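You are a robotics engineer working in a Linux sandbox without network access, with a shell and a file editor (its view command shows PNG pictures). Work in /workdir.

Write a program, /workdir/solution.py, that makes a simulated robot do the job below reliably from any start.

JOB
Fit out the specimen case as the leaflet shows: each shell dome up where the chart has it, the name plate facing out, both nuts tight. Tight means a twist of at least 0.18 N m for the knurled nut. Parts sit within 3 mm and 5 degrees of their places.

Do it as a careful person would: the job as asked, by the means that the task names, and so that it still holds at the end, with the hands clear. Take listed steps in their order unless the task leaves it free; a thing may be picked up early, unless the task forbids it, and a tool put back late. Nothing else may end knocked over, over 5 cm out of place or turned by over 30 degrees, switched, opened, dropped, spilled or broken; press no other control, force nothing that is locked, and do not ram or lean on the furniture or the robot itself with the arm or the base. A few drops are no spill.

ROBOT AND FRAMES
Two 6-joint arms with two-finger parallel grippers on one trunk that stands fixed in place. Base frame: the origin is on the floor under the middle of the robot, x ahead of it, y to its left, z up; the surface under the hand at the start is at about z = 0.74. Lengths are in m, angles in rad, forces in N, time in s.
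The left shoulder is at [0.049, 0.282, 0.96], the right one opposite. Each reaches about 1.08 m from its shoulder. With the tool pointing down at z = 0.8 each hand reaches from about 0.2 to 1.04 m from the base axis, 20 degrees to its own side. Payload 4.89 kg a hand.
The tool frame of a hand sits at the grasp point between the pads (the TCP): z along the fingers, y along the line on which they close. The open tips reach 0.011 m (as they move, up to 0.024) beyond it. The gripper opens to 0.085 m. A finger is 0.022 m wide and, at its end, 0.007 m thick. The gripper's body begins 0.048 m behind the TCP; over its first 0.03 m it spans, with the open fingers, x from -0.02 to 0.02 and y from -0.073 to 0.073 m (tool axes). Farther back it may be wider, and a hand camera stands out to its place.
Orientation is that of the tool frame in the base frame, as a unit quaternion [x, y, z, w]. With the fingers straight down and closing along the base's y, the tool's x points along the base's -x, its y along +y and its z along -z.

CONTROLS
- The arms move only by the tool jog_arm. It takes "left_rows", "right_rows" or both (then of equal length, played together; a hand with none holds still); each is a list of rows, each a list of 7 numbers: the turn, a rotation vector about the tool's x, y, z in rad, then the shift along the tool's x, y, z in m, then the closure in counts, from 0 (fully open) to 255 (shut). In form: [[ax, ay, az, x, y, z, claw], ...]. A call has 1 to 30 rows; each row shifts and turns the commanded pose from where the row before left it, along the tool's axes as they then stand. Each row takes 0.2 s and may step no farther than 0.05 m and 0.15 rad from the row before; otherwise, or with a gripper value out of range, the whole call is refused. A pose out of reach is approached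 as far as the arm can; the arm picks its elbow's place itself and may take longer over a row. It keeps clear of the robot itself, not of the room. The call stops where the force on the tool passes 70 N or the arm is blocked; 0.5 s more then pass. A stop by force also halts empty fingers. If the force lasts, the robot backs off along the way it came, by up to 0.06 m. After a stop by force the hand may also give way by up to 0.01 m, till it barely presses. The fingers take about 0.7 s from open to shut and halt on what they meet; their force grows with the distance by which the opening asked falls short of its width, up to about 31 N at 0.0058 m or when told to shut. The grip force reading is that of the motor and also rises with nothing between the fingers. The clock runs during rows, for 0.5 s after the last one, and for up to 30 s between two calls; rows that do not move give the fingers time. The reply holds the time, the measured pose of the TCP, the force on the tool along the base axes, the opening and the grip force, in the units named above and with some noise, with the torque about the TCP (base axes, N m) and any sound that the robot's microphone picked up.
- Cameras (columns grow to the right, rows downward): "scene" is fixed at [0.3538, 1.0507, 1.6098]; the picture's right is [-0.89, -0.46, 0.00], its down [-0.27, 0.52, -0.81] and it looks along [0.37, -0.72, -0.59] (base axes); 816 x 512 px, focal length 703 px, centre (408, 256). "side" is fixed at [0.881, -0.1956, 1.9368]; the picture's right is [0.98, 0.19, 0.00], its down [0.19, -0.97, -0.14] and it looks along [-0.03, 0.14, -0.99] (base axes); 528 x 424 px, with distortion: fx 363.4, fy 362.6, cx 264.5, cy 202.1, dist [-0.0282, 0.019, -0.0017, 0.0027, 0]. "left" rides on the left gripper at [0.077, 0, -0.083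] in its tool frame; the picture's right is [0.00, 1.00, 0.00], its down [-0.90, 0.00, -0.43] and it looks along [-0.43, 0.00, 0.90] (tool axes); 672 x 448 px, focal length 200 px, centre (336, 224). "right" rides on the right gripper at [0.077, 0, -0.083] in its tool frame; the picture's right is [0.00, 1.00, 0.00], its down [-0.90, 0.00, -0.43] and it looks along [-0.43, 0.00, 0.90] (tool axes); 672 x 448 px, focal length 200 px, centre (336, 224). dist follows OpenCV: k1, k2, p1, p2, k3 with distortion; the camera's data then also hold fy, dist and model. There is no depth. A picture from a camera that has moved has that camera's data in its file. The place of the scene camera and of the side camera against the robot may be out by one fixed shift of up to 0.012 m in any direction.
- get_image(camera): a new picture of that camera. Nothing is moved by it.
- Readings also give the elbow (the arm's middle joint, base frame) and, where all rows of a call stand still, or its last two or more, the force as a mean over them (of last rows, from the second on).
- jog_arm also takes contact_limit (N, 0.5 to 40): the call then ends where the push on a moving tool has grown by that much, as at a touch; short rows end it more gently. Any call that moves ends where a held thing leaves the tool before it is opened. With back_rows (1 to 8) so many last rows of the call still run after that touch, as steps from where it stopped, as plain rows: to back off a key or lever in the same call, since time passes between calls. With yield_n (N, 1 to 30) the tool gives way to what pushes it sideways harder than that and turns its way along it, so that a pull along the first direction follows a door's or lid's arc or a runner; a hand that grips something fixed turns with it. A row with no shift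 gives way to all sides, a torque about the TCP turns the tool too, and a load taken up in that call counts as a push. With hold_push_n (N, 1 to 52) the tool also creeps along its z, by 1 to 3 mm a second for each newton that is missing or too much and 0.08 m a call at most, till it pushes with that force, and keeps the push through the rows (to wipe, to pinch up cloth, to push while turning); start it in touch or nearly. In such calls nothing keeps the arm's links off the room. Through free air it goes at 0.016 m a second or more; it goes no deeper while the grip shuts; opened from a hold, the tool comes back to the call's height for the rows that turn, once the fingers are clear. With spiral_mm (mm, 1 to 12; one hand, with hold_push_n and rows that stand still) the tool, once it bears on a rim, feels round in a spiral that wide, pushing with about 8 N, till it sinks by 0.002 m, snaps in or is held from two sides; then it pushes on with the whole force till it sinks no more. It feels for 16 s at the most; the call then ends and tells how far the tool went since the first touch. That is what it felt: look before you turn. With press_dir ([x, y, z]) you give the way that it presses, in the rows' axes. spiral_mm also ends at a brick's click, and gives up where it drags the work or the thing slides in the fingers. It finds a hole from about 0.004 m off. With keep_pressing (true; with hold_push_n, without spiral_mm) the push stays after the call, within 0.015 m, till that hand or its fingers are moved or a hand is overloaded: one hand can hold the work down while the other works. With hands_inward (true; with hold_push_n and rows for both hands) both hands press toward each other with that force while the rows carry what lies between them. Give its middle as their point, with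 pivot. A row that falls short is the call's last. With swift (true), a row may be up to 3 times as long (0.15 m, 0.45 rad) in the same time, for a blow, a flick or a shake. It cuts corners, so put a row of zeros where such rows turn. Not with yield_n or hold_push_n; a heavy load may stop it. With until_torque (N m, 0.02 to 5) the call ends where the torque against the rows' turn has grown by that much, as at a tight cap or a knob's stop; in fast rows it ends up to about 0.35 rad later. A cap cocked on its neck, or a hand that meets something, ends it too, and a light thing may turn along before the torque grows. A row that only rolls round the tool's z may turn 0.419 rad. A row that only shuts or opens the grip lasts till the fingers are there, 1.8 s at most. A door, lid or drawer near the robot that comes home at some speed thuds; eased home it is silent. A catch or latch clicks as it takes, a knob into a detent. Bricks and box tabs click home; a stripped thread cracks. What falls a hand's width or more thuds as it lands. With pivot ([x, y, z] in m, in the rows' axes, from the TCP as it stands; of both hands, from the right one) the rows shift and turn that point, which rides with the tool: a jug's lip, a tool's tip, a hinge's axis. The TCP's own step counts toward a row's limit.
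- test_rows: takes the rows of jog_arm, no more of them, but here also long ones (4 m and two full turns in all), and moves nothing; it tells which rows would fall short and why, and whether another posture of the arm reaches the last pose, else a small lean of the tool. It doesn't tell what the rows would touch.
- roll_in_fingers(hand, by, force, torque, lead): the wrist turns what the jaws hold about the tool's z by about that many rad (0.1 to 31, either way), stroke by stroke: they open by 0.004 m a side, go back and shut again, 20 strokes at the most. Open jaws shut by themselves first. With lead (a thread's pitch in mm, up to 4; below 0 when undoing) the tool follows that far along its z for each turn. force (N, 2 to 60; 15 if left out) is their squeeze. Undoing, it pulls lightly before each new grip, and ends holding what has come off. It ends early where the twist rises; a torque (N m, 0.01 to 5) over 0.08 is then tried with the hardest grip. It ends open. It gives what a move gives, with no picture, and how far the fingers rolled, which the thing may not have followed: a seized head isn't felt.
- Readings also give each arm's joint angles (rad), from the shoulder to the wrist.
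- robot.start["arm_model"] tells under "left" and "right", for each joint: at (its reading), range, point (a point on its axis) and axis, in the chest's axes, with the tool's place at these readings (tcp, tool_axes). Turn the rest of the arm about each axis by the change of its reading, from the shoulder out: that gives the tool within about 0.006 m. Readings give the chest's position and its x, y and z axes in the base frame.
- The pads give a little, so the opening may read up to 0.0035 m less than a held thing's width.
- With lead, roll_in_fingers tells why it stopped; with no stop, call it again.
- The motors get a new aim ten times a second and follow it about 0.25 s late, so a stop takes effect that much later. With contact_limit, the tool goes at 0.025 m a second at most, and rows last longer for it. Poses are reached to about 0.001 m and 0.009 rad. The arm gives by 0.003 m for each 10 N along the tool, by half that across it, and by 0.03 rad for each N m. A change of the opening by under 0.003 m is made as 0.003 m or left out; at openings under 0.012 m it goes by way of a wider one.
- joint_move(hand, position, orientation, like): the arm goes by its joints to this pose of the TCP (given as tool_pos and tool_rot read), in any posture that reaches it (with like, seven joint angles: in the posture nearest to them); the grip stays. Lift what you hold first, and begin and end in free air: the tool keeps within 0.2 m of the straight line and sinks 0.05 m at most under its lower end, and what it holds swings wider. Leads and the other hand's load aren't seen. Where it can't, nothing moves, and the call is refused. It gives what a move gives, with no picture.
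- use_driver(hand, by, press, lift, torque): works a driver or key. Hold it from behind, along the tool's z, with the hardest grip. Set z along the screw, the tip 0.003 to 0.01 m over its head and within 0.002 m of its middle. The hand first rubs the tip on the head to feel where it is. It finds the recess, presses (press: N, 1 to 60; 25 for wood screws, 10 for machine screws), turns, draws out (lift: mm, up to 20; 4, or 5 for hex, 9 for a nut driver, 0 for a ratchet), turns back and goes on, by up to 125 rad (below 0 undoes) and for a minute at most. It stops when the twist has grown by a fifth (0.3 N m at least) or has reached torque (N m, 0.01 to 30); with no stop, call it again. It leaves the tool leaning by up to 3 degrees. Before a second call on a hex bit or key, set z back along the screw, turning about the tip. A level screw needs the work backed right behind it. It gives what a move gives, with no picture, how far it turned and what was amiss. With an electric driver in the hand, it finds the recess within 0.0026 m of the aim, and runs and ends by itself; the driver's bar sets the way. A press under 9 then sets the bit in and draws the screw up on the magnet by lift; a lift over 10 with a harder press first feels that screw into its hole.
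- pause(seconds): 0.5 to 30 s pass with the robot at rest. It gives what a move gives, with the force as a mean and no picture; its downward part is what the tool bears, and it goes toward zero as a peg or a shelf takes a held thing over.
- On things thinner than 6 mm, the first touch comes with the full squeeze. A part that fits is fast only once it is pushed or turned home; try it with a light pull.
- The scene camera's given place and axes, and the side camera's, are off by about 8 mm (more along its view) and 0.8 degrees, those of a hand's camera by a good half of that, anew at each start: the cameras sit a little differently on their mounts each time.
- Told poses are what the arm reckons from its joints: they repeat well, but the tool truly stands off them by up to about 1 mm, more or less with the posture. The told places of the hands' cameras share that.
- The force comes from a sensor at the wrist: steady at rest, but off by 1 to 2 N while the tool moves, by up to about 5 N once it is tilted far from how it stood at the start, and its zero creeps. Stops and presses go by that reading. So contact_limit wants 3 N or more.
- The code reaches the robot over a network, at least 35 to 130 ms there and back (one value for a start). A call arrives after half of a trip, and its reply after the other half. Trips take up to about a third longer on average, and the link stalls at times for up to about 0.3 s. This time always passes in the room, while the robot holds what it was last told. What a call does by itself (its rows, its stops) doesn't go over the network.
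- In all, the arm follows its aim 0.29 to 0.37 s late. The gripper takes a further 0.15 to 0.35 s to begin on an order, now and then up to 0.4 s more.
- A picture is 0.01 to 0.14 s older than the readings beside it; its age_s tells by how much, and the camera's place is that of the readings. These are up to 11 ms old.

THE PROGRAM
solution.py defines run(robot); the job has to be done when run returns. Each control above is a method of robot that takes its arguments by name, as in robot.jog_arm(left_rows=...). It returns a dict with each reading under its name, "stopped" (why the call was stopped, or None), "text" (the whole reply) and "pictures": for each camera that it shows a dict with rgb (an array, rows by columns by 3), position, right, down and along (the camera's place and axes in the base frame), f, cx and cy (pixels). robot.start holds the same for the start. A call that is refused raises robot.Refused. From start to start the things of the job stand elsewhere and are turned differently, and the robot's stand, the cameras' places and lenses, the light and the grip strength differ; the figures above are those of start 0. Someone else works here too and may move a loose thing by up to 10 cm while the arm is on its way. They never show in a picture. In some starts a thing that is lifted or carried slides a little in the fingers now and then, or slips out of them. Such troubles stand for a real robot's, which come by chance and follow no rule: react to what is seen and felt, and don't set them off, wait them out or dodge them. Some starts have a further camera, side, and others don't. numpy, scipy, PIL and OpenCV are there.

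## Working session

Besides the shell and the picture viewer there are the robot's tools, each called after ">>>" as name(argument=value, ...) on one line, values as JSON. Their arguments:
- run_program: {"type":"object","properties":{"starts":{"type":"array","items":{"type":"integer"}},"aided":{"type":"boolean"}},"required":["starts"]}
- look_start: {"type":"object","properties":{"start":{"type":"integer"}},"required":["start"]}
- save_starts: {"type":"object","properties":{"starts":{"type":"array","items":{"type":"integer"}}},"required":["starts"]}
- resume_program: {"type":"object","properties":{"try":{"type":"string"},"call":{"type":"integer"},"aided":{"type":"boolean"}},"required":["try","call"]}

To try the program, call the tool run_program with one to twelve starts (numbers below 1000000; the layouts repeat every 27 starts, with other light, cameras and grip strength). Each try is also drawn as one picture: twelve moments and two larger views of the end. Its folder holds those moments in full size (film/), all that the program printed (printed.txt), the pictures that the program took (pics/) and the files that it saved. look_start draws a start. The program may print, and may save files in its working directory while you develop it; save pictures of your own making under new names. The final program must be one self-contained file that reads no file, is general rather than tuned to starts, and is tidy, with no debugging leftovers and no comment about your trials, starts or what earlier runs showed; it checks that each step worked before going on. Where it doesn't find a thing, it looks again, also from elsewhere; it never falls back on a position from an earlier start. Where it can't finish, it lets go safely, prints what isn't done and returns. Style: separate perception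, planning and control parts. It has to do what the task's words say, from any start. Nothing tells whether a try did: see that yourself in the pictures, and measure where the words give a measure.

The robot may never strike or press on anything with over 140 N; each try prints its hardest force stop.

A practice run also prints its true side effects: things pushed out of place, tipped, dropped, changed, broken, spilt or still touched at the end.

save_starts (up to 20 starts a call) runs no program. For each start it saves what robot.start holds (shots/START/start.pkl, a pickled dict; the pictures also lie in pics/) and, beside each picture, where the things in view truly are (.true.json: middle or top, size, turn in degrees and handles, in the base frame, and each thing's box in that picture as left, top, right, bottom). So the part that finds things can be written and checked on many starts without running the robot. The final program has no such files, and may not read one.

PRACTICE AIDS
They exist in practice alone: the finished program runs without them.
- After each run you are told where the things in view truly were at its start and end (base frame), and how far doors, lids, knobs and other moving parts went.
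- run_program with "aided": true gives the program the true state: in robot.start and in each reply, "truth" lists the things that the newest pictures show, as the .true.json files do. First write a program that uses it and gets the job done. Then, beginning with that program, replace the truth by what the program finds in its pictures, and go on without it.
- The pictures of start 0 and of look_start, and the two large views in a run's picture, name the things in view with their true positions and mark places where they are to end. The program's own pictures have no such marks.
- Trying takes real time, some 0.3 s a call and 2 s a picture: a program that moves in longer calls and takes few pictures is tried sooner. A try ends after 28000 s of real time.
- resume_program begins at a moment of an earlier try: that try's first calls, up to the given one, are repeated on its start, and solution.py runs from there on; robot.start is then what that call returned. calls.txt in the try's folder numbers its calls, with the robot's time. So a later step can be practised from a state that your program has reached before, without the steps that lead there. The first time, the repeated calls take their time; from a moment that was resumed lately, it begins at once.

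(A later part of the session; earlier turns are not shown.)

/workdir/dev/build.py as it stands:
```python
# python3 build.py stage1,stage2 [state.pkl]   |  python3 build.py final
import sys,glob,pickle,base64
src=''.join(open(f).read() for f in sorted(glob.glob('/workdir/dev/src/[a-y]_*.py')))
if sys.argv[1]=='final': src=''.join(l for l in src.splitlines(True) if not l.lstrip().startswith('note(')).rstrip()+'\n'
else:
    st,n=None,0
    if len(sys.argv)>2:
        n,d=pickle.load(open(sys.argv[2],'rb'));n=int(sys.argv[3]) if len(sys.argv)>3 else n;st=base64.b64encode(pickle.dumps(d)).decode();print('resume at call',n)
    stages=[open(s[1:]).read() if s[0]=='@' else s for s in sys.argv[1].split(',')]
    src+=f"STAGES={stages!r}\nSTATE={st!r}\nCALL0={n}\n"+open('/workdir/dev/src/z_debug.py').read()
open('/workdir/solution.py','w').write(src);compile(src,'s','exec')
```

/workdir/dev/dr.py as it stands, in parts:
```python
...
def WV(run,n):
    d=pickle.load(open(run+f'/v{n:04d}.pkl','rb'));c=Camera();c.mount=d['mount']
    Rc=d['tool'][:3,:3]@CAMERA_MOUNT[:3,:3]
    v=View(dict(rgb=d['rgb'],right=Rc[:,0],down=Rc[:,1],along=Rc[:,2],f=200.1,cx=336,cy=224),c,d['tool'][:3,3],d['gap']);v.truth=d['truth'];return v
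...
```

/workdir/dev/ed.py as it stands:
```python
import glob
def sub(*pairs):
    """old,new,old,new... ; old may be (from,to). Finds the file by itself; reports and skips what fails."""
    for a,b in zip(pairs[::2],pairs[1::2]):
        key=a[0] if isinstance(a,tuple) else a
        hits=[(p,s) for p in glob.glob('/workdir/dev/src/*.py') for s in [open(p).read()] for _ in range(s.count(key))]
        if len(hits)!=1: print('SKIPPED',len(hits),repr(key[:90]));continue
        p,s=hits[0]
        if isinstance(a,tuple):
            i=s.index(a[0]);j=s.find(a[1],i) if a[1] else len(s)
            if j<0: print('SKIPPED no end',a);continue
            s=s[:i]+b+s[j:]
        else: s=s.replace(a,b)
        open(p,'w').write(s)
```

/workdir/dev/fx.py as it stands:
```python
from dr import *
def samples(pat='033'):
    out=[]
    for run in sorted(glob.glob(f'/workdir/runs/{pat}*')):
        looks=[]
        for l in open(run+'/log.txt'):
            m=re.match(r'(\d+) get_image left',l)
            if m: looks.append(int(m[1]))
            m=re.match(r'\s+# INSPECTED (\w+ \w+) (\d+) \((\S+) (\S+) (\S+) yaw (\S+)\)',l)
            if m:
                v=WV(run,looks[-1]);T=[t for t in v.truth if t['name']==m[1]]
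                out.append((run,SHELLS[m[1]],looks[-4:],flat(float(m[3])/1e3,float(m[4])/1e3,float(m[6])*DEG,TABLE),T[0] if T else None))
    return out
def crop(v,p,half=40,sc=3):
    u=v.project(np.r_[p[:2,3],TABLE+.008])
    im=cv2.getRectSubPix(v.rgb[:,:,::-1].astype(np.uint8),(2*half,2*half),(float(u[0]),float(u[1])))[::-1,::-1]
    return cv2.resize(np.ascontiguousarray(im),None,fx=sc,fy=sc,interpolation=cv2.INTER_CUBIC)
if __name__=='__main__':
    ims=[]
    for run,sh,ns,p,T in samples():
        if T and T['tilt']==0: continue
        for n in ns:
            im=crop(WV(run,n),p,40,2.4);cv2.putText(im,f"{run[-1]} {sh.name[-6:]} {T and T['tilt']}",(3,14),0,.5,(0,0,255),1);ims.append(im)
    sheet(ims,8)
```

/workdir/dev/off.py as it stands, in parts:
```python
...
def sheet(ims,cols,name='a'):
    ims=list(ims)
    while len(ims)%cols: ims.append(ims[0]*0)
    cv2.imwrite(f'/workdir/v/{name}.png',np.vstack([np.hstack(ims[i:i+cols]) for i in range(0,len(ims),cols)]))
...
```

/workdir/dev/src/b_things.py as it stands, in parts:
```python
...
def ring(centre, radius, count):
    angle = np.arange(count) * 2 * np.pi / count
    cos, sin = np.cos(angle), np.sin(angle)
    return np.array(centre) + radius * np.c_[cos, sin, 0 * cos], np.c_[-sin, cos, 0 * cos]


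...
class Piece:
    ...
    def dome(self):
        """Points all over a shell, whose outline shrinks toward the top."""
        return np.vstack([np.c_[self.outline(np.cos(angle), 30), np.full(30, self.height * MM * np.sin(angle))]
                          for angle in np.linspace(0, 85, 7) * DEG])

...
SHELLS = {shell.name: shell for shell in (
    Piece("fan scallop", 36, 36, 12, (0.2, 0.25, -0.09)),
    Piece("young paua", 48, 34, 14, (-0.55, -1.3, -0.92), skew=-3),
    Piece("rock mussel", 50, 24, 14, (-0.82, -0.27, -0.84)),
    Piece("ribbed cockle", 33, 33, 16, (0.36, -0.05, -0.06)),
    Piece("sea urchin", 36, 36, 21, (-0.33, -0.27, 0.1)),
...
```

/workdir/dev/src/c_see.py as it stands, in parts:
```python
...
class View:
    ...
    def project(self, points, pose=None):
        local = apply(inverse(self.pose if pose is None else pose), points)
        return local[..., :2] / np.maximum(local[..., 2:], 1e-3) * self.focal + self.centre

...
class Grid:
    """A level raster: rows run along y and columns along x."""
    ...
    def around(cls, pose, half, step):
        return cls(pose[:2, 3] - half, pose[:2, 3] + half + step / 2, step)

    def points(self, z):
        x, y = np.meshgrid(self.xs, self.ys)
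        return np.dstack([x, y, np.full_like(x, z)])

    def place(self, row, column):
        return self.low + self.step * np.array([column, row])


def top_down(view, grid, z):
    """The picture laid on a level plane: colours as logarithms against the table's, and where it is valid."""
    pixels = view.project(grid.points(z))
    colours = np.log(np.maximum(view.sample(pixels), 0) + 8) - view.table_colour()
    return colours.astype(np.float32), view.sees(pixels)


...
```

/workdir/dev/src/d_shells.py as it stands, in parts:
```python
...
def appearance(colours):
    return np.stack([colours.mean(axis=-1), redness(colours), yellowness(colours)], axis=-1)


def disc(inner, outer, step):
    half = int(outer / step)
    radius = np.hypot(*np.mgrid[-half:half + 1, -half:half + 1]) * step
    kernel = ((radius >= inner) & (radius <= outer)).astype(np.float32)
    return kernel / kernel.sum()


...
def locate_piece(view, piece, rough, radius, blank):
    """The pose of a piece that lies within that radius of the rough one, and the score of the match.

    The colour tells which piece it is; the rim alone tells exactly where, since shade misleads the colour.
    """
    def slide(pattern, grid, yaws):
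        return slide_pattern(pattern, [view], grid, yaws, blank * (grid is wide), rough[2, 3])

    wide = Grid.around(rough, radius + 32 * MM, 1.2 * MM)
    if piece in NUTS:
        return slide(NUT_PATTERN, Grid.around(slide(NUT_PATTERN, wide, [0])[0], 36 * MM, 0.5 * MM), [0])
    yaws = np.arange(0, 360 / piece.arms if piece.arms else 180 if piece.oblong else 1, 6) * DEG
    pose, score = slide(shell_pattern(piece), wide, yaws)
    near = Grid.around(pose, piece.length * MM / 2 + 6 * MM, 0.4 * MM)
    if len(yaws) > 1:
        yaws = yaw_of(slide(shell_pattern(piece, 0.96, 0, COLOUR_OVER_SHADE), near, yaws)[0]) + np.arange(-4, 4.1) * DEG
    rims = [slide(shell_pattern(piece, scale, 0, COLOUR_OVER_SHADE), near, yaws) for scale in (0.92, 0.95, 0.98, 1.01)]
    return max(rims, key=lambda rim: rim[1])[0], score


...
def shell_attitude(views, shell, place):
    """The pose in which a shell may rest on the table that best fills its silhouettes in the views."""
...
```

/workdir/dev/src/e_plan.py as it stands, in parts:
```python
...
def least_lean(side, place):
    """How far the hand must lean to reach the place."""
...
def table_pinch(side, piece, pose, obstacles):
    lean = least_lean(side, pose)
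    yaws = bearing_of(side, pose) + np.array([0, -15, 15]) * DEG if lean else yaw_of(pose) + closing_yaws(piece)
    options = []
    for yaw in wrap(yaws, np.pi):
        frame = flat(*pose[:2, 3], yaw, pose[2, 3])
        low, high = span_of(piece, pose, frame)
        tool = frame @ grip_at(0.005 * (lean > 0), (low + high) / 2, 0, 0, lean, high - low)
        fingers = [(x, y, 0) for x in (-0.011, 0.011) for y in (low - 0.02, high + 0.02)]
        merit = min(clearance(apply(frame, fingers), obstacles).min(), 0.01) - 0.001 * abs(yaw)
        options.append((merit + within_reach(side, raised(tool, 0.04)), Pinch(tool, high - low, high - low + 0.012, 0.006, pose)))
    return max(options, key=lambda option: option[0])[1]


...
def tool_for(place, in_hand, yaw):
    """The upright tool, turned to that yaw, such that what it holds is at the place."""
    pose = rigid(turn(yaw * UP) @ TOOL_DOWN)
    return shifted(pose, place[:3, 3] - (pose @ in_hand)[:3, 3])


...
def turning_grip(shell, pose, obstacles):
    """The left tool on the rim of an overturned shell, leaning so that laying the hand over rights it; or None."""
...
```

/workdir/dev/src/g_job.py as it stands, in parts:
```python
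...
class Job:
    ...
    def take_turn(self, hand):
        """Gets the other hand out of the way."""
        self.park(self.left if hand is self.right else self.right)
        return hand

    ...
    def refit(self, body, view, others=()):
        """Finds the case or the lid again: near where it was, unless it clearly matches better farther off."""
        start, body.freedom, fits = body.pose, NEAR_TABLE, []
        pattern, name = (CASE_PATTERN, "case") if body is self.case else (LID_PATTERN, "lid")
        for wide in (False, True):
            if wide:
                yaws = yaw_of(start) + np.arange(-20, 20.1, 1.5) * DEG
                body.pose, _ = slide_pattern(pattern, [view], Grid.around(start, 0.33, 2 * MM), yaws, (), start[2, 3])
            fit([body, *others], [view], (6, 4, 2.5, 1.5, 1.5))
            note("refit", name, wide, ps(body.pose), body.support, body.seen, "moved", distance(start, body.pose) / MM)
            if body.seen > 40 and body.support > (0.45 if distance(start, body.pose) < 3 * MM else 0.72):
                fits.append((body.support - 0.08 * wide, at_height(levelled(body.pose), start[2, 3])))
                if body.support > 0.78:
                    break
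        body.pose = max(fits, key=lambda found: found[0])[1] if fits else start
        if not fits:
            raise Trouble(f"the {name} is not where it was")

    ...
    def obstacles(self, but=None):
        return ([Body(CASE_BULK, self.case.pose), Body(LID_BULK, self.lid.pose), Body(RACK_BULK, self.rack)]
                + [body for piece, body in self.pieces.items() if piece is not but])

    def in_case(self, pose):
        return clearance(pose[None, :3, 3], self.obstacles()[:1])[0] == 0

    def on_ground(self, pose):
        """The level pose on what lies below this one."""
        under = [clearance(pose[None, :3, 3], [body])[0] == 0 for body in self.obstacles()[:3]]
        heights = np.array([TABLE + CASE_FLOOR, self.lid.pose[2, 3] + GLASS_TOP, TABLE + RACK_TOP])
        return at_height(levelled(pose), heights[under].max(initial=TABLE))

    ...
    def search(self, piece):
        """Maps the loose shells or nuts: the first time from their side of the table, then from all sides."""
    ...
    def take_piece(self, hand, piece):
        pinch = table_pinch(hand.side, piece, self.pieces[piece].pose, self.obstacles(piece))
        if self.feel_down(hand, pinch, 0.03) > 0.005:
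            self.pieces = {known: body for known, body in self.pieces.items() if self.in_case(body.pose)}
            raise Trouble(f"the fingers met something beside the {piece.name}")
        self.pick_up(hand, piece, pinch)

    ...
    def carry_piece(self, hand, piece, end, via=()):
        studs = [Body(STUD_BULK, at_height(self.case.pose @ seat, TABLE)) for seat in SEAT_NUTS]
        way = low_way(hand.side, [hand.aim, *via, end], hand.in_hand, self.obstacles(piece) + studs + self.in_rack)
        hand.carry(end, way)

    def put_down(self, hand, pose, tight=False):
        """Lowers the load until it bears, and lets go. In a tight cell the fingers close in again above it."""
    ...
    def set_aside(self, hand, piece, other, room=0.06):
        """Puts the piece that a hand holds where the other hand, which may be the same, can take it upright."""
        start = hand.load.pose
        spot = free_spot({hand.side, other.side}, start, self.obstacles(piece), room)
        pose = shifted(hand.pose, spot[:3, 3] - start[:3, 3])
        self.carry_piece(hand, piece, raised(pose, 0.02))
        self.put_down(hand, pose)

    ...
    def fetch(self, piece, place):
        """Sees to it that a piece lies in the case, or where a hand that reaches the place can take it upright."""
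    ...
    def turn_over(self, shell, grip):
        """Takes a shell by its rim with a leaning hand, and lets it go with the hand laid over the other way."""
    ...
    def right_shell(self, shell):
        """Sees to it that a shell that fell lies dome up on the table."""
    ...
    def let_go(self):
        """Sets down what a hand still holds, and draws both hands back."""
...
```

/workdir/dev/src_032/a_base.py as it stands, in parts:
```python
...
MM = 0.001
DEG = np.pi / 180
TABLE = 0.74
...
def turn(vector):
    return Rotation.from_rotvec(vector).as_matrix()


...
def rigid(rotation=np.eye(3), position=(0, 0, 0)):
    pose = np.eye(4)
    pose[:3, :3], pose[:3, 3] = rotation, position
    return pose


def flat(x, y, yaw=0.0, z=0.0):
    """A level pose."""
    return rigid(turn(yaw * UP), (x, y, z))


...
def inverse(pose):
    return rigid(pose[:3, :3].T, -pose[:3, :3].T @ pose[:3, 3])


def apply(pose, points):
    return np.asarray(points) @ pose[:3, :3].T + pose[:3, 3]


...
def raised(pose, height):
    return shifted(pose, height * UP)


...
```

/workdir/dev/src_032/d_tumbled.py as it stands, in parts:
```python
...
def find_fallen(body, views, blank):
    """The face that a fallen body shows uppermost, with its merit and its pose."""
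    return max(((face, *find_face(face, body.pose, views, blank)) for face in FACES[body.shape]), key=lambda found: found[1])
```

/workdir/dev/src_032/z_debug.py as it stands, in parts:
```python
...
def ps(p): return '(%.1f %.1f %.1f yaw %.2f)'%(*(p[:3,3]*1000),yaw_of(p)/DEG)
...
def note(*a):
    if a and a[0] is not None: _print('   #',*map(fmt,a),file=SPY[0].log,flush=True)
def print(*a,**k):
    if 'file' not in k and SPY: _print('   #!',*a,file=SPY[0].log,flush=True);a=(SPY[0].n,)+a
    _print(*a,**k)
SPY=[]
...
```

View /workdir/v/a.png

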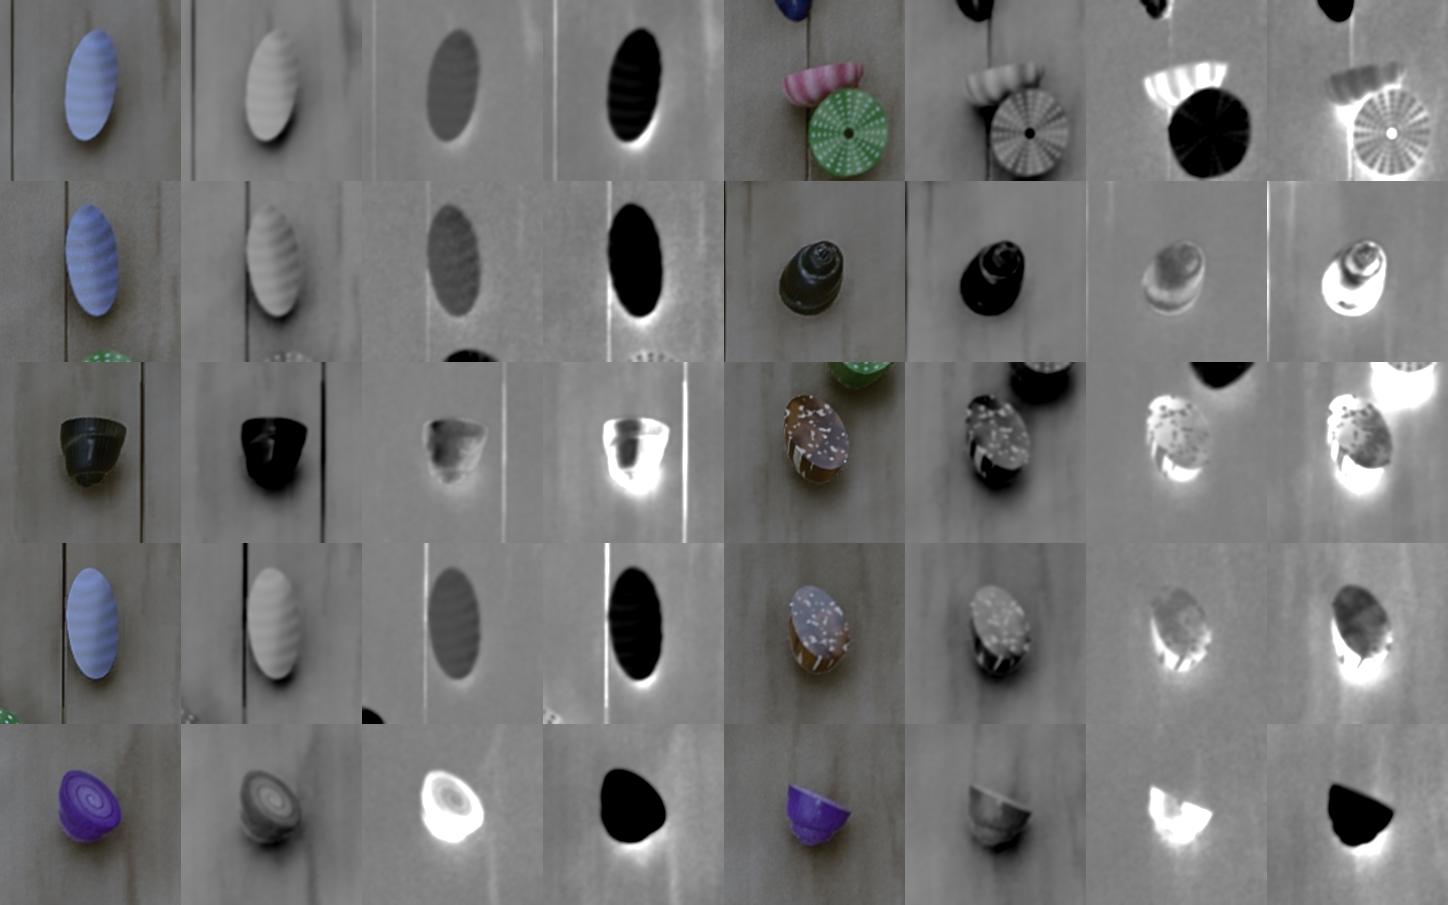

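```bash
cd /workdir/dev; cat > p1.py <<'E'
from ed import sub
sub(('def touching_planes(','def shell_attitude'),'''def stands_out(looks):
    """Where the colour is not that of the table, lit or shaded; its shade is yellowish."""
    light, red, yellow = np.moveaxis(looks, -1, 0)
    shade = np.minimum(light, 0)
    return (np.hypot(red + 0.07 * shade, (yellow + 0.25 * shade) / 1.5) > 0.08) | (light < -0.65) | (light > 0.18)


def touching_planes(view, shell, place):
    """Planes through the camera that touch a shell, but not on its shaded near side: outward normals and distances."""
    z, grid, eye = TABLE + shell.height * MM / 2, Grid.around(place, 0.045, 0.5 * MM), view.pose[:3, 3]
    colours, valid = top_down(view, grid, z)
    foreign = stands_out(appearance(cv2.GaussianBlur(colours, (0, 0), 1.5))) & valid
    foreign = ndimage.binary_fill_holes(ndimage.binary_closing(foreign, iterations=2))
    labels, _ = ndimage.label(ndimage.binary_opening(foreign, disc(0, 3 * MM, grid.step)))
    near = np.linalg.norm(grid.points(z)[..., :2] - place[:2, 3], axis=2) < 0.015
    blob = grid.points(z)[labels == np.bincount(labels[near & (labels > 0)], minlength=2)[1:].argmax() + 1, :2]
    if not len(blob):
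        return np.zeros((0, 4))
    outward = ring((0, 0, 0), 1, 24)[0][:, :2]
    planes = np.c_[outward, ((blob - eye[:2]) @ outward.T).max(axis=0) / (eye[2] - z)]
    planes /= np.linalg.norm(planes, axis=1, keepdims=True)
    return np.c_[planes, planes @ eye - 0.5 * MM][planes[:, 2] > -0.1]


''')
E
python3 p1.py; cat > fx4.py <<'E'
from fx import *
ims=[]
for run,sh,ns,p,T in samples(sys.argv[1] if len(sys.argv)>1 else '033'):
    vs=[WV(run,n) for n in ns];t=time.time()
    pose=shell_attitude(vs,sh,p);tilt=np.arccos(np.clip(pose[2,2],-1,1))/DEG
    print(run[-2:],sh.name,'true',T and T['tilt'],'est %.0f'%tilt,ps(pose),T and T['centre'],'%.1fs'%(time.time()-t))
    if tilt>0 or T and T['tilt']>0:
        for v in vs:
            im=crop(v,p,40,2.4);u=v.project(np.r_[p[:2,3],TABLE+.008])
            q=(u-v.project(apply(pose,sh.dome())))*2.4+96
            cv2.polylines(im,[cv2.convexHull(q.astype(np.int32))],True,(0,0,255),1);cv2.polylines(im,[q[:30].astype(np.int32)],True,(0,255,255),1);ims.append(im)
sheet(ims,8)
E
python3 fx4.py
```

```text
t0 young paua true 0 est 0 (855.3 272.1 740.0 yaw -156.00) [0.854, 0.272, 0.747] 0.3s
t0 young paua true 170 est 172 (785.2 547.0 754.1 yaw 83.73) [0.786, 0.546, 0.745] 0.3s
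t0 young paua true 0 est 0 (794.8 544.3 740.0 yaw 84.00) [0.795, 0.545, 0.747] 0.3s
t0 rock mussel true 0 est 0 (808.3 390.2 740.0 yaw -132.00) [0.808, 0.39, 0.747] 0.3s
t0 rock mussel true 168 est 172 (783.7 533.0 754.1 yaw -83.73) [0.784, 0.532, 0.746] 0.3s
t0 rock mussel true 0 est 0 (787.1 546.3 740.0 yaw -108.00) [0.787, 0.547, 0.747] 0.3s
t0 sea urchin true 0 est 0 (781.5 245.9 740.0 yaw 0.00) [0.781, 0.246, 0.75] 0.1s
t0 fan scallop true 0 est 0 (645.3 410.2 740.0 yaw -156.00) [0.645, 0.409, 0.746] 0.1s
t2 sea urchin true 0 est 0 (883.6 390.2 740.0 yaw 0.00) [0.883, 0.39, 0.75] 0.1s
t2 fan scallop true 0 est 0 (831.6 301.0 740.0 yaw 48.00) [0.832, 0.301, 0.746] 0.1s
t2 fan scallop true 121 est 145 (757.1 405.2 754.3 yaw -48.00) [0.749, 0.395, 0.753] 0.1s
t2 rock mussel true 0 est 0 (734.9 326.1 740.0 yaw 84.00) [0.735, 0.327, 0.747] 0.3s
t2 rock mussel true 168 est 172 (755.6 363.9 754.0 yaw 83.72) [0.757, 0.363, 0.746] 0.3s
t2 wedge clam true None est 0 (656.3 385.1 740.0 yaw 108.00) None 0.3s
t2 wedge clam true None est 172 (764.6 447.5 754.1 yaw -95.79) None 0.4s
t3 turban snail true 0 est 0 (932.9 454.3 740.0 yaw 24.00) [0.933, 0.453, 0.752] 0.1s
t3 turban snail true 114 est 118 (713.8 491.0 758.0 yaw -84.00) [0.713, 0.501, 0.751] 0.1s
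t3 sea urchin true 0 est 0 (789.5 423.3 740.0 yaw 36.00) [0.79, 0.423, 0.75] 0.1s
t3 sea urchin true 170 est 0 (672.8 490.5 740.0 yaw 72.00) [0.707, 0.455, 0.75] 0.1s
t3 spotted cowrie true 0 est 0 (893.7 251.3 740.0 yaw -156.00) [0.894, 0.25, 0.75] 0.3s
t3 spotted cowrie true 171 est 105 (698.1 500.2 753.9 yaw -55.56) [0.685, 0.505, 0.749] 0.3s
t3 rock mussel true 0 est 0 (772.8 241.5 740.0 yaw 12.00) [0.773, 0.24, 0.747] 0.3s
t3 rock mussel true 168 est 172 (756.0 395.5 754.0 yaw 83.72) [0.758, 0.394, 0.746] 0.3s
t4 wedge clam true None est 0 (829.9 503.2 740.0 yaw 120.00) None 0.3s
t4 wedge clam true None est 172 (785.4 522.4 754.0 yaw -107.94) None 0.3s
t4 spotted cowrie true 0 est 0 (715.8 189.0 740.0 yaw -24.00) [0.715, 0.191, 0.75] 0.3s
t4 spotted cowrie true 165 est 160 (685.0 421.1 758.4 yaw -108.36) [0.683, 0.423, 0.749] 0.3s
t4 sea urchin true 0 est 0 (657.9 267.7 740.0 yaw -168.00) [0.659, 0.268, 0.75] 0.1s
t4 violet snail true 0 est 0 (853.9 299.6 740.0 yaw 0.00) [0.855, 0.3, 0.75] 0.1s
t4 violet snail true 153 est 145 (798.9 435.6 759.3 yaw -36.00) [0.794, 0.439, 0.749] 0.1s
t4 violet snail true 130 est 130 (813.9 403.7 757.9 yaw -72.00) [0.811, 0.412, 0.75] 0.1s
```

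View /workdir/v/a.png

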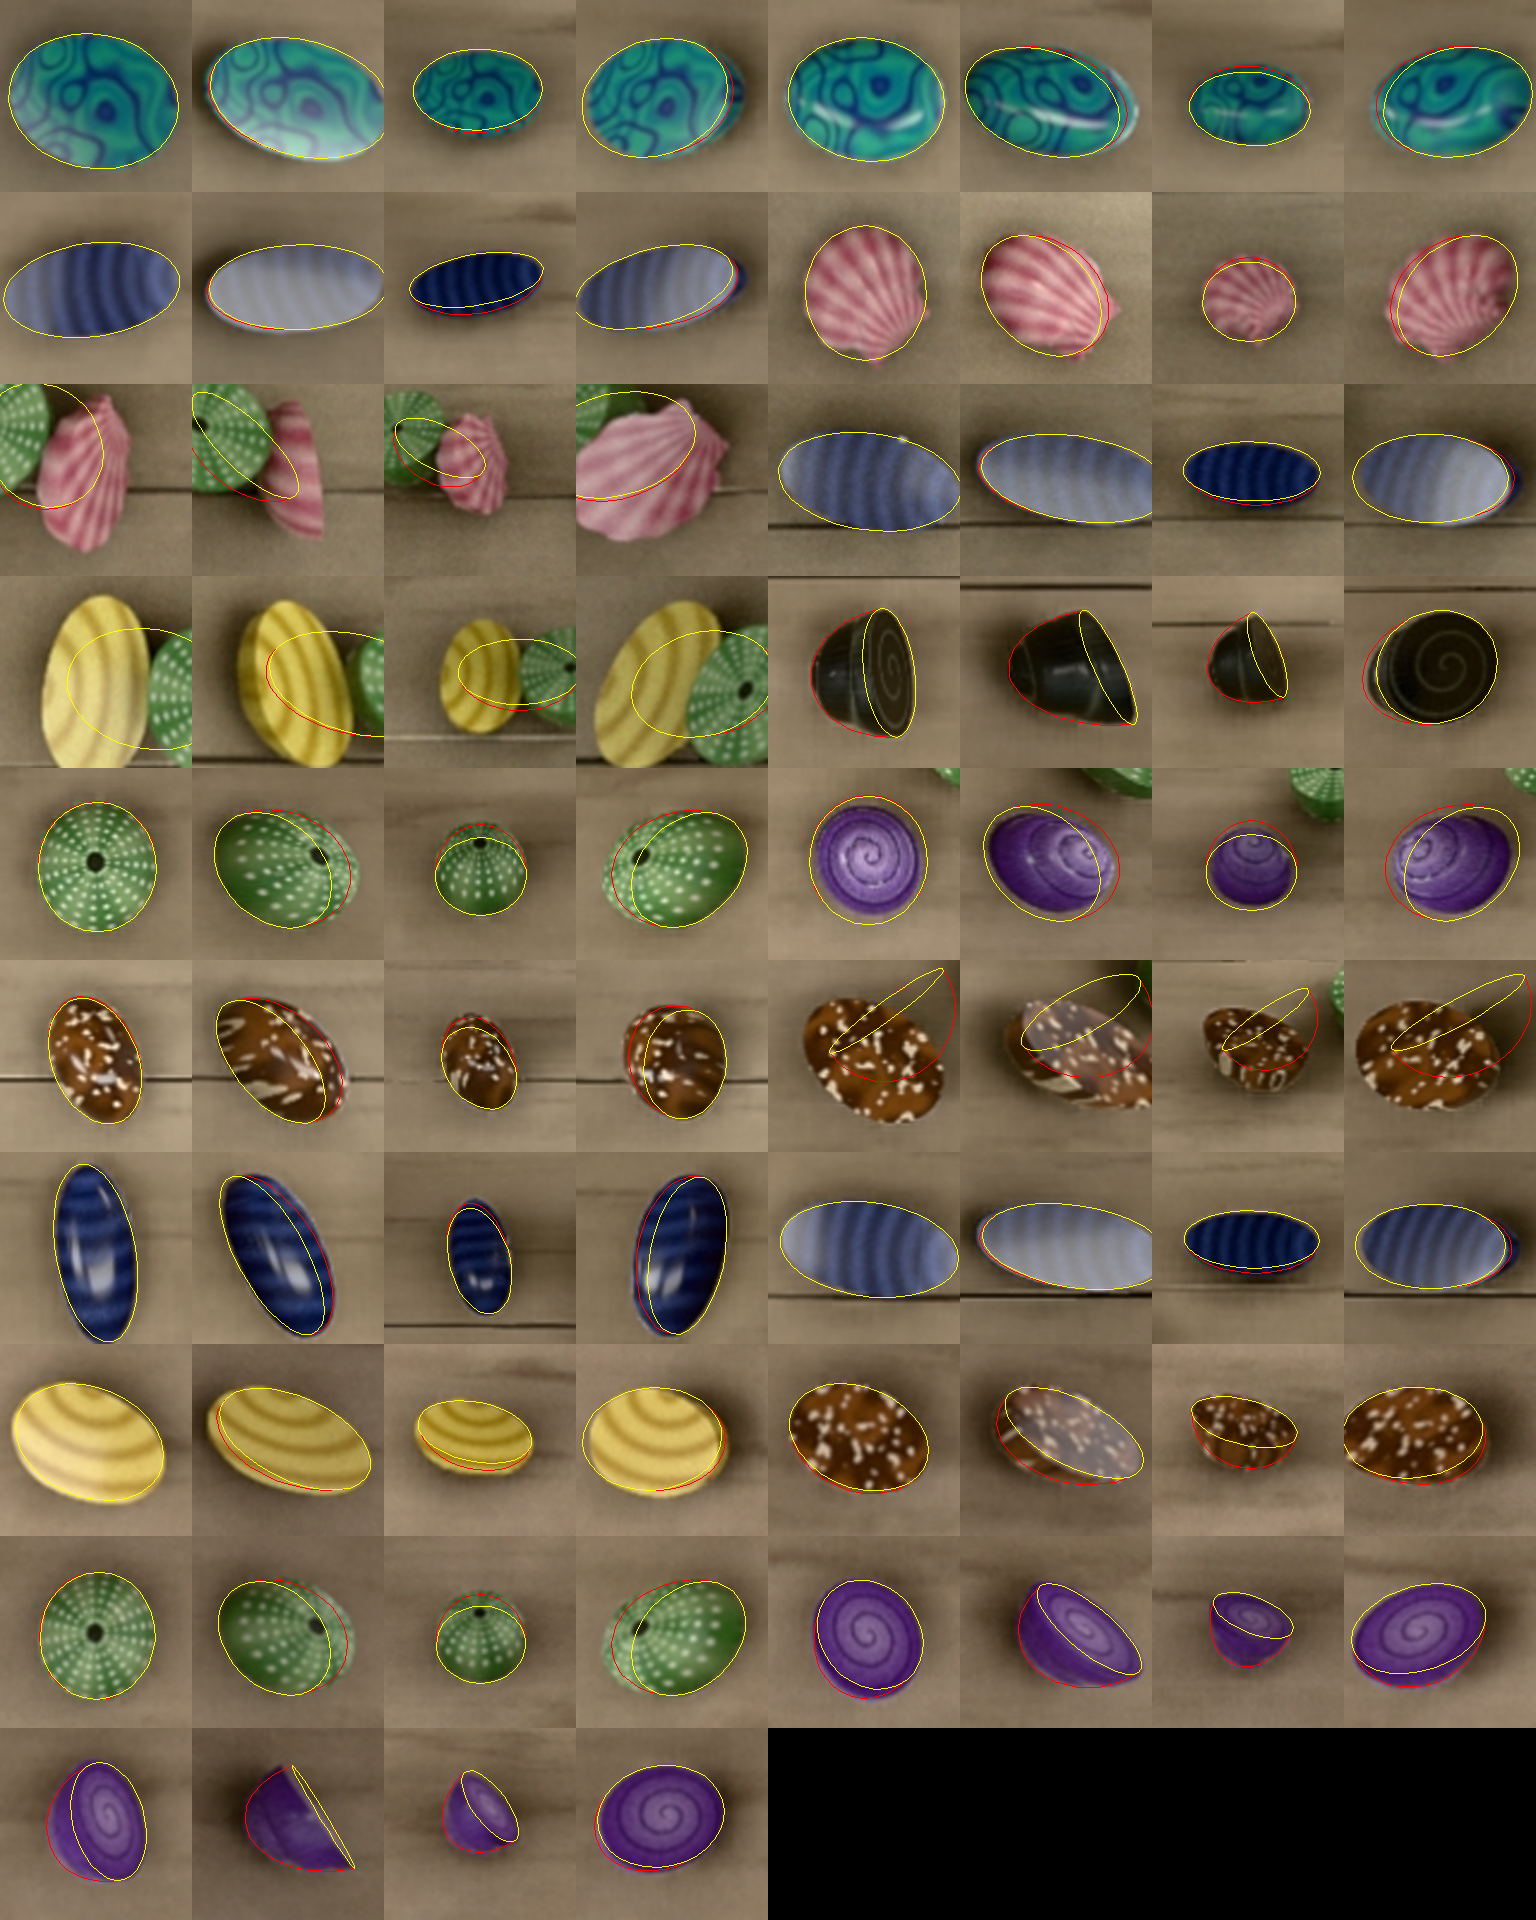

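```bash
cd /workdir/dev; cat > p2.py <<'E'
from ed import sub
sub(('''            for radius in (0.02, 0.11):
                pose, score = locate_piece(''','''            else:
                break
            self.pieces[piece].pose = self.on_ground(pose)'''),
'''            rims = [rough] + [raised(rough, 0.65 * piece.height * MM)] * (piece in self.fallen)
            others = [body for other, body in self.pieces.items() if other is not piece]
            for radius, hidden in ((0.02, blank), (0.11, blank + others)):
                pose, score = max((locate_piece(view, piece, rim, radius, hidden) for rim in rims), key=itemgetter(1))
                note("sight", piece.name, radius, ps(pose), score, "in case", ps(inverse(self.case.pose) @ pose), self.true(piece, pose))
                if score > (0.42 if self.in_case(pose) or piece in self.fallen else 0.5):
                    break
''',
'from itertools import product\n','from itertools import product\nfrom operator import itemgetter\n',
'tilt = np.arccos(pose[2, 2])\n    lean','tilt = tilt_of(pose)\n    lean',
'"tilt", np.arccos(pose[2, 2]) / DEG','"tilt", tilt_of(pose) / DEG',
'def wrap(angle,','''def tilt_of(pose):
    return np.arctan2(np.hypot(*pose[:2, 2]), pose[2, 2])


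def wrap(angle,''',
'''        pose = shell_attitude(views, shell, place)
''','''        pose = shell_attitude(views, shell, place)
        note("INSPECTED", shell.name, SPY[0].n, ps(place))
''')
E
python3 p2.py; sed -i 's/key=lambda option: option\[0\]/key=itemgetter(0)/; s/key=lambda found: found\[0\]/key=itemgetter(0)/; s/key=lambda found: found\[1\]/key=itemgetter(1)/; s/key=lambda rim: rim\[1\]/key=itemgetter(1)/' src/*.py
cat > x_flip.py <<'E'
import zlib
rng=np.random.default_rng(zlib.crc32(self.case.pose.tobytes()))
self.take_turn(L);self.search(SHELLS['sea urchin'])
names=[s for s in SHELLS.values() if s in self.pieces and least_lean('left',self.pieces[s].pose)==0 and s.name not in('young paua','rock mussel','wedge clam')]
rng.shuffle(names)
for shell in names[:5]:
  try:
    for k in range(2):
        self.fetch(shell,flat(0.7,0.5))
        pose=self.pieces[shell].pose@rigid(turn((np.pi,0,0)),(0,0,.012))
        grip=turning_grip(shell,pose,self.obstacles(shell))
        if grip is not None: break
        self.take_piece(L,shell);self.set_aside(L,shell,L,.15)
    self.turn_over(shell,raised(grip,-.0022));self.fallen.add(shell);note('FLIPPED',shell.name)
    self.right_shell(shell);note('RIGHTED',shell.name)
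    self.take_piece(L,shell);self.carry_piece(L,shell,raised(tool_for(self.case.pose@flat(rng.uniform(-.13,.13),0,0,.008),L.in_hand,0),.04));self.put_down(L,raised(L.aim,-.04))
  except Trouble as t:
    print(shell.name,t);self.let_go()
E
python3 build.py survey:left_camera,@x_flip.py
```

```text
(no output)
```

>>> run_program(starts=[5,7,8,9], aided=true)

```text
start 5: the program ran to its end; ended at 822 s after 387 calls; force stops 0; side effects: none; picture: runs/034_start5/film.png
truly, at the start (base frame, m): specimen case middle [0.926, -0.141, 0.767], turned 95.0 degrees; long divider middle [0.825, -0.424, 0.761], turned -17.0 degrees; short divider middle [0.909, -0.56, 0.761], turned -107.0 degrees; short divider middle [0.868, -0.547, 0.761], turned -107.0 degrees; short divider middle [0.828, -0.535, 0.761], turned -107.0 degrees; short divider middle [0.788, -0.522, 0.761], turned -107.0 degrees; name plate middle [0.727, -0.503, 0.762], turned -107.0 degrees; fan scallop middle [0.796, 0.269, 0.746], turned 9.0 degrees; young paua middle [0.874, 0.189, 0.747], turned -36.0 degrees; rock mussel middle [0.975, 0.206, 0.747], turned 173.0 degrees; ribbed cockle middle [0.647, 0.166, 0.748], turned -47.0 degrees; sea urchin middle [0.865, 0.092, 0.75], turned 119.0 degrees; spotted cowrie middle [0.721, 0.187, 0.75], turned -162.0 degrees; turban snail middle [0.799, 0.153, 0.752], turned -163.0 degrees; violet snail middle [0.789, 0.342, 0.75], turned 34.0 degrees; cushion star middle [0.712, 0.25, 0.746], turned 123.0 degrees
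truly, at the end (base frame, m): specimen case middle [0.72, -0.125, 0.767], turned 90.0 degrees; long divider middle [0.825, -0.424, 0.761], turned -17.0 degrees; short divider middle [0.909, -0.56, 0.761], turned -107.0 degrees; short divider middle [0.868, -0.547, 0.761], turned -107.0 degrees; short divider middle [0.828, -0.535, 0.761], turned -107.0 degrees; short divider middle [0.788, -0.522, 0.761], turned -107.0 degrees; name plate middle [0.727, -0.503, 0.762], turned -107.0 degrees; fan scallop middle [0.717, -0.064, 0.754], turned 84.0 degrees; young paua middle [0.874, 0.189, 0.747], turned -36.0 degrees; rock mussel middle [0.975, 0.206, 0.747], turned 173.0 degrees; ribbed cockle middle [0.711, -0.236, 0.763], turned 147.0 degrees; sea urchin middle [0.865, 0.092, 0.75], turned 119.0 degrees; spotted cowrie middle [0.721, 0.187, 0.75], turned -162.0 degrees; turban snail middle [0.718, -0.085, 0.767], turned 75.0 degrees; violet snail middle [0.716, -0.003, 0.758], turned -13.0 degrees; cushion star middle [0.715, -0.215, 0.754], turned 162.0 degrees

start 7: the program ran to its end; ended at 784 s after 355 calls; force stops 0; side effects: none; picture: runs/034_start7/film.png
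truly, at the start (base frame, m): specimen case middle [0.911, -0.024, 0.767], turned -91.0 degrees; long divider middle [0.852, -0.278, 0.761], turned -1.0 degrees; short divider middle [0.969, -0.386, 0.761], turned -91.0 degrees; short divider middle [0.927, -0.385, 0.761], turned -91.0 degrees; short divider middle [0.885, -0.384, 0.761], turned -91.0 degrees; short divider middle [0.843, -0.383, 0.761], turned -91.0 degrees; name plate middle [0.779, -0.381, 0.762], turned -91.0 degrees; fan scallop middle [1.013, 0.204, 0.746], turned -109.0 degrees; young paua middle [0.758, 0.402, 0.747], turned -155.0 degrees; rock mussel middle [0.841, 0.239, 0.747], turned -100.0 degrees; ribbed cockle middle [0.972, 0.474, 0.748], turned -53.0 degrees; sea urchin middle [0.762, 0.32, 0.75], turned 149.0 degrees; spotted cowrie middle [0.908, 0.302, 0.75], turned 37.0 degrees; turban snail middle [0.859, 0.4, 0.752], turned -17.0 degrees; violet snail middle [1.001, 0.313, 0.75], turned -67.0 degrees; cushion star middle [0.654, 0.373, 0.746], turned 86.0 degrees
truly, at the end (base frame, m): specimen case middle [0.709, -0.039, 0.767], turned -87.0 degrees; long divider middle [0.852, -0.278, 0.761], turned -1.0 degrees; short divider middle [0.969, -0.386, 0.761], turned -91.0 degrees; short divider middle [0.927, -0.385, 0.761], turned -91.0 degrees; short divider middle [0.885, -0.384, 0.761], turned -91.0 degrees; short divider middle [0.843, -0.383, 0.761], turned -91.0 degrees; name plate middle [0.779, -0.381, 0.762], turned -91.0 degrees; fan scallop middle [1.013, 0.204, 0.746], turned -109.0 degrees; young paua middle [0.758, 0.402, 0.747], turned -155.0 degrees; rock mussel middle [0.841, 0.239, 0.747], turned -100.0 degrees; ribbed cockle middle [0.705, 0.046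, 0.756], turned -140.0 degrees; sea urchin middle [0.715, -0.09, 0.758], turned -10.0 degrees; spotted cowrie middle [0.695, 0.526, 0.751], turned -7.0 degrees; turban snail middle [0.727, 0.056, 0.767], turned -77.0 degrees; violet snail middle [1.001, 0.313, 0.75], turned -67.0 degrees; cushion star middle [0.709, 0.086, 0.754], turned 19.0 degrees
99 spotted cowrie the left hand was stopped in row 14 (left hand): the held thing left the tool; the commanded pose is now the measured one

start 8: the program ran to its end; ended at 788 s after 362 calls; force stops 0; side effects: none; picture: runs/034_start8/film.png
truly, at the start (base frame, m): specimen case middle [0.914, -0.111, 0.767], turned -89.0 degrees; long divider middle [0.83, -0.34, 0.761], turned -8.0 degrees; short divider middle [0.934, -0.461, 0.761], turned -98.0 degrees; short divider middle [0.893, -0.455, 0.761], turned -98.0 degrees; short divider middle [0.851, -0.449, 0.761], turned -98.0 degrees; short divider middle [0.81, -0.444, 0.761], turned -98.0 degrees; name plate middle [0.746, -0.435, 0.762], turned -98.0 degrees; fan scallop middle [0.689, 0.349, 0.746], turned 165.0 degrees; young paua middle [0.761, 0.165, 0.747], turned 137.0 degrees; rock mussel middle [0.669, 0.136, 0.747], turned 47.0 degrees; ribbed cockle middle [0.835, 0.259, 0.748], turned 174.0 degrees; sea urchin middle [0.884, 0.185, 0.75], turned -171.0 degrees; spotted cowrie middle [0.788, 0.398, 0.75], turned -16.0 degrees; turban snail middle [0.75, 0.248, 0.752], turned 55.0 degrees; violet snail middle [0.663, 0.268, 0.75], turned 117.0 degrees; cushion star middle [0.942, 0.121, 0.746], turned -106.0 degrees
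truly, at the end (base frame, m): specimen case middle [0.711, -0.101, 0.767], turned -88.0 degrees; long divider middle [0.83, -0.34, 0.761], turned -8.0 degrees; short divider middle [0.934, -0.461, 0.761], turned -98.0 degrees; short divider middle [0.893, -0.455, 0.761], turned -98.0 degrees; short divider middle [0.851, -0.449, 0.761], turned -98.0 degrees; short divider middle [0.81, -0.444, 0.761], turned -98.0 degrees; name plate middle [0.746, -0.435, 0.762], turned -98.0 degrees; fan scallop middle [0.666, 0.393, 0.746], turned -63.0 degrees; young paua middle [0.761, 0.165, 0.747], turned 137.0 degrees; rock mussel middle [0.669, 0.136, 0.747], turned 47.0 degrees; ribbed cockle middle [0.713, -0.091, 0.756], turned 112.0 degrees; sea urchin middle [0.713, -0.044, 0.758], turned -85.0 degrees; spotted cowrie middle [0.788, 0.398, 0.75], turned -16.0 degrees; turban snail middle [0.716, -0.159, 0.76], turned -3.0 degrees; violet snail middle [0.71, 0.005, 0.758], turned 160.0 degrees; cushion star middle [0.942, 0.121, 0.746], turned -106.0 degrees
301 fan scallop the left hand was stopped in row 14 (left hand): the held thing left the tool; the commanded pose is now the measured one

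start 9: the program ran to its end; ended at 735 s after 325 calls; force stops 0; side effects: none; picture: runs/034_start9/film.png
truly, at the start (base frame, m): specimen case middle [0.916, -0.066, 0.767], turned -92.0 degrees; long divider middle [0.853, -0.335, 0.761], turned -15.0 degrees; short divider middle [0.941, -0.468, 0.761], turned -105.0 degrees; short divider middle [0.9, -0.457, 0.761], turned -105.0 degrees; short divider middle [0.86, -0.446, 0.761], turned -105.0 degrees; short divider middle [0.819, -0.435, 0.761], turned -105.0 degrees; name plate middle [0.758, -0.418, 0.762], turned -105.0 degrees; fan scallop middle [0.927, 0.273, 0.746], turned -52.0 degrees; young paua middle [0.775, 0.46, 0.747], turned 179.0 degrees; rock mussel middle [0.745, 0.324, 0.747], turned -29.0 degrees; ribbed cockle middle [0.996, 0.267, 0.748], turned 79.0 degrees; sea urchin middle [0.91, 0.204, 0.75], turned -169.0 degrees; spotted cowrie middle [0.673, 0.205, 0.75], turned 154.0 degrees; turban snail middle [0.747, 0.222, 0.752], turned -16.0 degrees; violet snail middle [0.672, 0.36, 0.75], turned 67.0 degrees; cushion star middle [0.904, 0.341, 0.746], turned -99.0 degrees
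truly, at the end (base frame, m): specimen case middle [0.709, -0.058, 0.767], turned -89.0 degrees; long divider middle [0.853, -0.335, 0.761], turned -15.0 degrees; short divider middle [0.941, -0.468, 0.761], turned -105.0 degrees; short divider middle [0.9, -0.457, 0.761], turned -105.0 degrees; short divider middle [0.86, -0.446, 0.761], turned -105.0 degrees; short divider middle [0.819, -0.435, 0.761], turned -105.0 degrees; name plate middle [0.758, -0.418, 0.762], turned -105.0 degrees; fan scallop middle [0.681, 0.497, 0.746], turned 83.0 degrees; young paua middle [0.775, 0.46, 0.747], turned 179.0 degrees; rock mussel middle [0.745, 0.324, 0.747], turned -29.0 degrees; ribbed cockle middle [0.996, 0.267, 0.748], turned 79.0 degrees; sea urchin middle [0.711, 0.057, 0.758], turned 56.0 degrees; spotted cowrie middle [0.673, 0.205, 0.75], turned 154.0 degrees; turban snail middle [0.715, -0.186, 0.76], turned 95.0 degrees; violet snail middle [0.715, -0.153, 0.758], turned 15.0 degrees; cushion star middle [0.682, 0.457, 0.746], turned 24.0 degrees
220 cushion star the left hand was stopped in row 9 (left hand): the held thing left the tool; the commanded pose is now the measured one
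231 fan scallop the left hand was stopped in row 21 (left hand): the held thing left the tool; the commanded pose is now the measured one
```

```bash
cd /workdir/runs; for r in 034_start*; do echo == $r; grep -E "attitude|laid|#!|FLIPPED|RIGHTED" $r/log.txt | sed -e 's/TRUE.*tilt/TRUE/' | cut -c1-150; done
```

```text
== 034_start5
   # laid 7.16 33.60
   # FLIPPED fan scallop
   # attitude fan scallop (675.2 378.6 752.1 yaw -168.00) tilt 172.00 TRUE 170
   # laid 6.92 34.70
   # attitude fan scallop (685.8 394.6 740.0 yaw 36.00) tilt 0.00 TRUE 0
   # RIGHTED fan scallop
   # laid 7.23 26.00
   # FLIPPED cushion star
   # attitude cushion star (680.4 306.5 752.1 yaw -24.21) tilt 172.00 TRUE 176
   # laid 7.18 39.60
   # attitude cushion star (672.7 329.5 740.0 yaw -144.00) tilt 0.00 TRUE 0
   # RIGHTED cushion star
   # laid 7.40 29.70
   # FLIPPED turban snail
   # attitude turban snail (674.9 289.3 756.6 yaw -96.00) tilt 105.00 TRUE 105
   # laid 7.10 30.80
   # attitude turban snail (680.0 313.9 740.0 yaw -120.00) tilt 0.00 TRUE 0
   # RIGHTED turban snail
   # laid 6.91 31.50
   # FLIPPED ribbed cockle
   # attitude ribbed cockle (675.7 312.2 756.0 yaw 168.00) tilt 172.00 TRUE 170
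   # laid 7.10 32.90
   # attitude ribbed cockle (682.6 282.9 756.0 yaw -84.00) tilt 172.00 TRUE 170
   # laid 7.31 32.00
   # attitude ribbed cockle (667.5 274.3 756.0 yaw -0.00) tilt 172.00 TRUE 170
   # laid 6.74 32.90
   # attitude ribbed cockle (679.5 318.2 740.0 yaw -156.00) tilt 0.00 TRUE 0
   # RIGHTED ribbed cockle
   # laid 7.90 29.70
   # FLIPPED violet snail
   # attitude violet snail (789.2 339.3 757.9 yaw -72.00) tilt 130.00 TRUE 137
   # laid 7.21 32.40
   # attitude violet snail (791.1 367.8 740.0 yaw 36.00) tilt 0.00 TRUE 0
   # RIGHTED violet snail
== 034_start7
   # laid 1.80 26.50
   # FLIPPED spotted cowrie
   # attitude spotted cowrie (686.2 534.4 758.6 yaw -85.52) tilt 160.00 TRUE 165
   #! spotted cowrie the left hand was stopped in row 14 (left hand): the held thing left the tool; the commanded pose is now the measured one
   # laid 6.98 25.20
   # FLIPPED cushion star
   # attitude cushion star (789.0 528.0 752.2 yaw 59.89) tilt 172.00 TRUE 176
   # laid 3.74 40.00
   # attitude cushion star (797.2 538.6 740.0 yaw 96.00) tilt 0.00 TRUE 0
   # RIGHTED cushion star
   # laid 0.00 34.70
   # FLIPPED sea urchin
   # attitude sea urchin (786.7 536.4 760.9 yaw -144.00) tilt 172.00 TRUE 168
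   # laid 2.70 34.70
   # attitude sea urchin (790.1 490.4 760.9 yaw -0.00) tilt 172.00 TRUE 170
   # laid 1.51 34.70
   # attitude sea urchin (788.5 538.0 740.0 yaw 24.00) tilt 0.00 TRUE 0
   # RIGHTED sea urchin
   # laid 0.00 32.00
   # FLIPPED ribbed cockle
   # attitude ribbed cockle (783.4 528.8 756.0 yaw -132.00) tilt 172.00 TRUE 170
   # laid 0.00 31.10
   # attitude ribbed cockle (797.4 537.7 740.0 yaw 12.00) tilt 0.00 TRUE 0
   # RIGHTED ribbed cockle
   # laid 0.73 30.10
   # FLIPPED turban snail
   # attitude turban snail (793.7 511.2 756.6 yaw -84.00) tilt 105.00 TRUE 106
   # laid 1.10 30.80
   # attitude turban snail (791.5 527.5 740.0 yaw 24.00) tilt 0.00 TRUE 0
   # RIGHTED turban snail
== 034_start8
   # laid 7.65 30.40
   # FLIPPED turban snail
   # attitude turban snail (678.8 452.3 758.0 yaw -108.00) tilt 118.00 TRUE 117
   # laid 7.20 31.50
   # attitude turban snail (684.5 486.5 740.0 yaw 0.00) tilt 0.00 TRUE 0
   # RIGHTED turban snail
   # laid 6.91 34.80
   # FLIPPED sea urchin
   # attitude sea urchin (688.4 480.4 760.9 yaw 60.00) tilt 172.00 TRUE 168
   # laid 1.32 35.20
   # attitude sea urchin (674.3 500.8 740.0 yaw 72.00) tilt 0.00 TRUE 0
   # RIGHTED sea urchin
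   # laid 7.60 30.80
   # FLIPPED violet snail
   # attitude violet snail (684.5 490.6 757.9 yaw 72.00) tilt 130.00 TRUE 126
   # laid 0.00 31.20
   # attitude violet snail (670.4 490.4 740.0 yaw 48.00) tilt 0.00 TRUE 0
   # RIGHTED violet snail
   # laid 6.91 36.90
   # FLIPPED fan scallop
   # attitude fan scallop (674.1 419.4 752.1 yaw 132.00) tilt 172.00 TRUE 170
   # laid 8.12 35.50
   # attitude fan scallop (680.2 386.0 752.1 yaw -156.00) tilt 172.00 TRUE 170
   # laid 7.33 35.50
   # attitude fan scallop (673.4 371.2 752.1 yaw -96.00) tilt 172.00 TRUE 170
   #! fan scallop the left hand was stopped in row 14 (left hand): the held thing left the tool; the commanded pose is now the measured one
   # laid 0.00 32.50
   # FLIPPED ribbed cockle
   # attitude ribbed cockle (797.3 526.3 756.0 yaw 36.00) tilt 172.00 TRUE 170
   # laid 0.00 31.50
   # attitude ribbed cockle (788.5 535.1 740.0 yaw -156.00) tilt 0.00 TRUE 0
   # RIGHTED ribbed cockle
== 034_start9
   # laid 0.00 29.70
   # FLIPPED turban snail
   # attitude turban snail (675.4 518.3 759.6 yaw -108.00) tilt 130.00 TRUE 128
   # laid 0.00 30.80
   # attitude turban snail (679.1 530.3 740.0 yaw -84.00) tilt 0.00 TRUE 0
   # RIGHTED turban snail
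   # laid 0.58 31.50
   # FLIPPED violet snail
   # attitude violet snail (690.2 519.8 757.9 yaw -60.00) tilt 130.00 TRUE 130
   # laid 0.00 32.90
   # attitude violet snail (677.7 537.3 740.0 yaw 0.00) tilt 0.00 TRUE 0
   # RIGHTED violet snail
   # laid 0.00 36.00
   # FLIPPED cushion star
   # attitude cushion star (677.6 539.4 752.2 yaw 143.76) tilt 172.00 TRUE 176
   # laid 4.57 40.30
   # attitude cushion star (672.3 541.8 740.0 yaw -132.00) tilt 0.00 TRUE 0
   # RIGHTED cushion star
   #! cushion star the left hand was stopped in row 9 (left hand): the held thing left the tool; the commanded pose is now the measured one
   #! fan scallop the left hand was stopped in row 21 (left hand): the held thing left the tool; the commanded pose is now the measured one
   # laid 0.77 34.70
   # FLIPPED sea urchin
   # attitude sea urchin (729.1 539.6 760.9 yaw 120.00) tilt 172.00 TRUE 168
   # laid 3.24 34.30
   # attitude sea urchin (890.0 539.5 760.9 yaw -84.00) tilt 172.00 TRUE 168
   # laid 2.54 34.70
   # attitude sea urchin (736.4 541.8 740.0 yaw 60.00) tilt 0.00 TRUE 0
   # RIGHTED sea urchin
```

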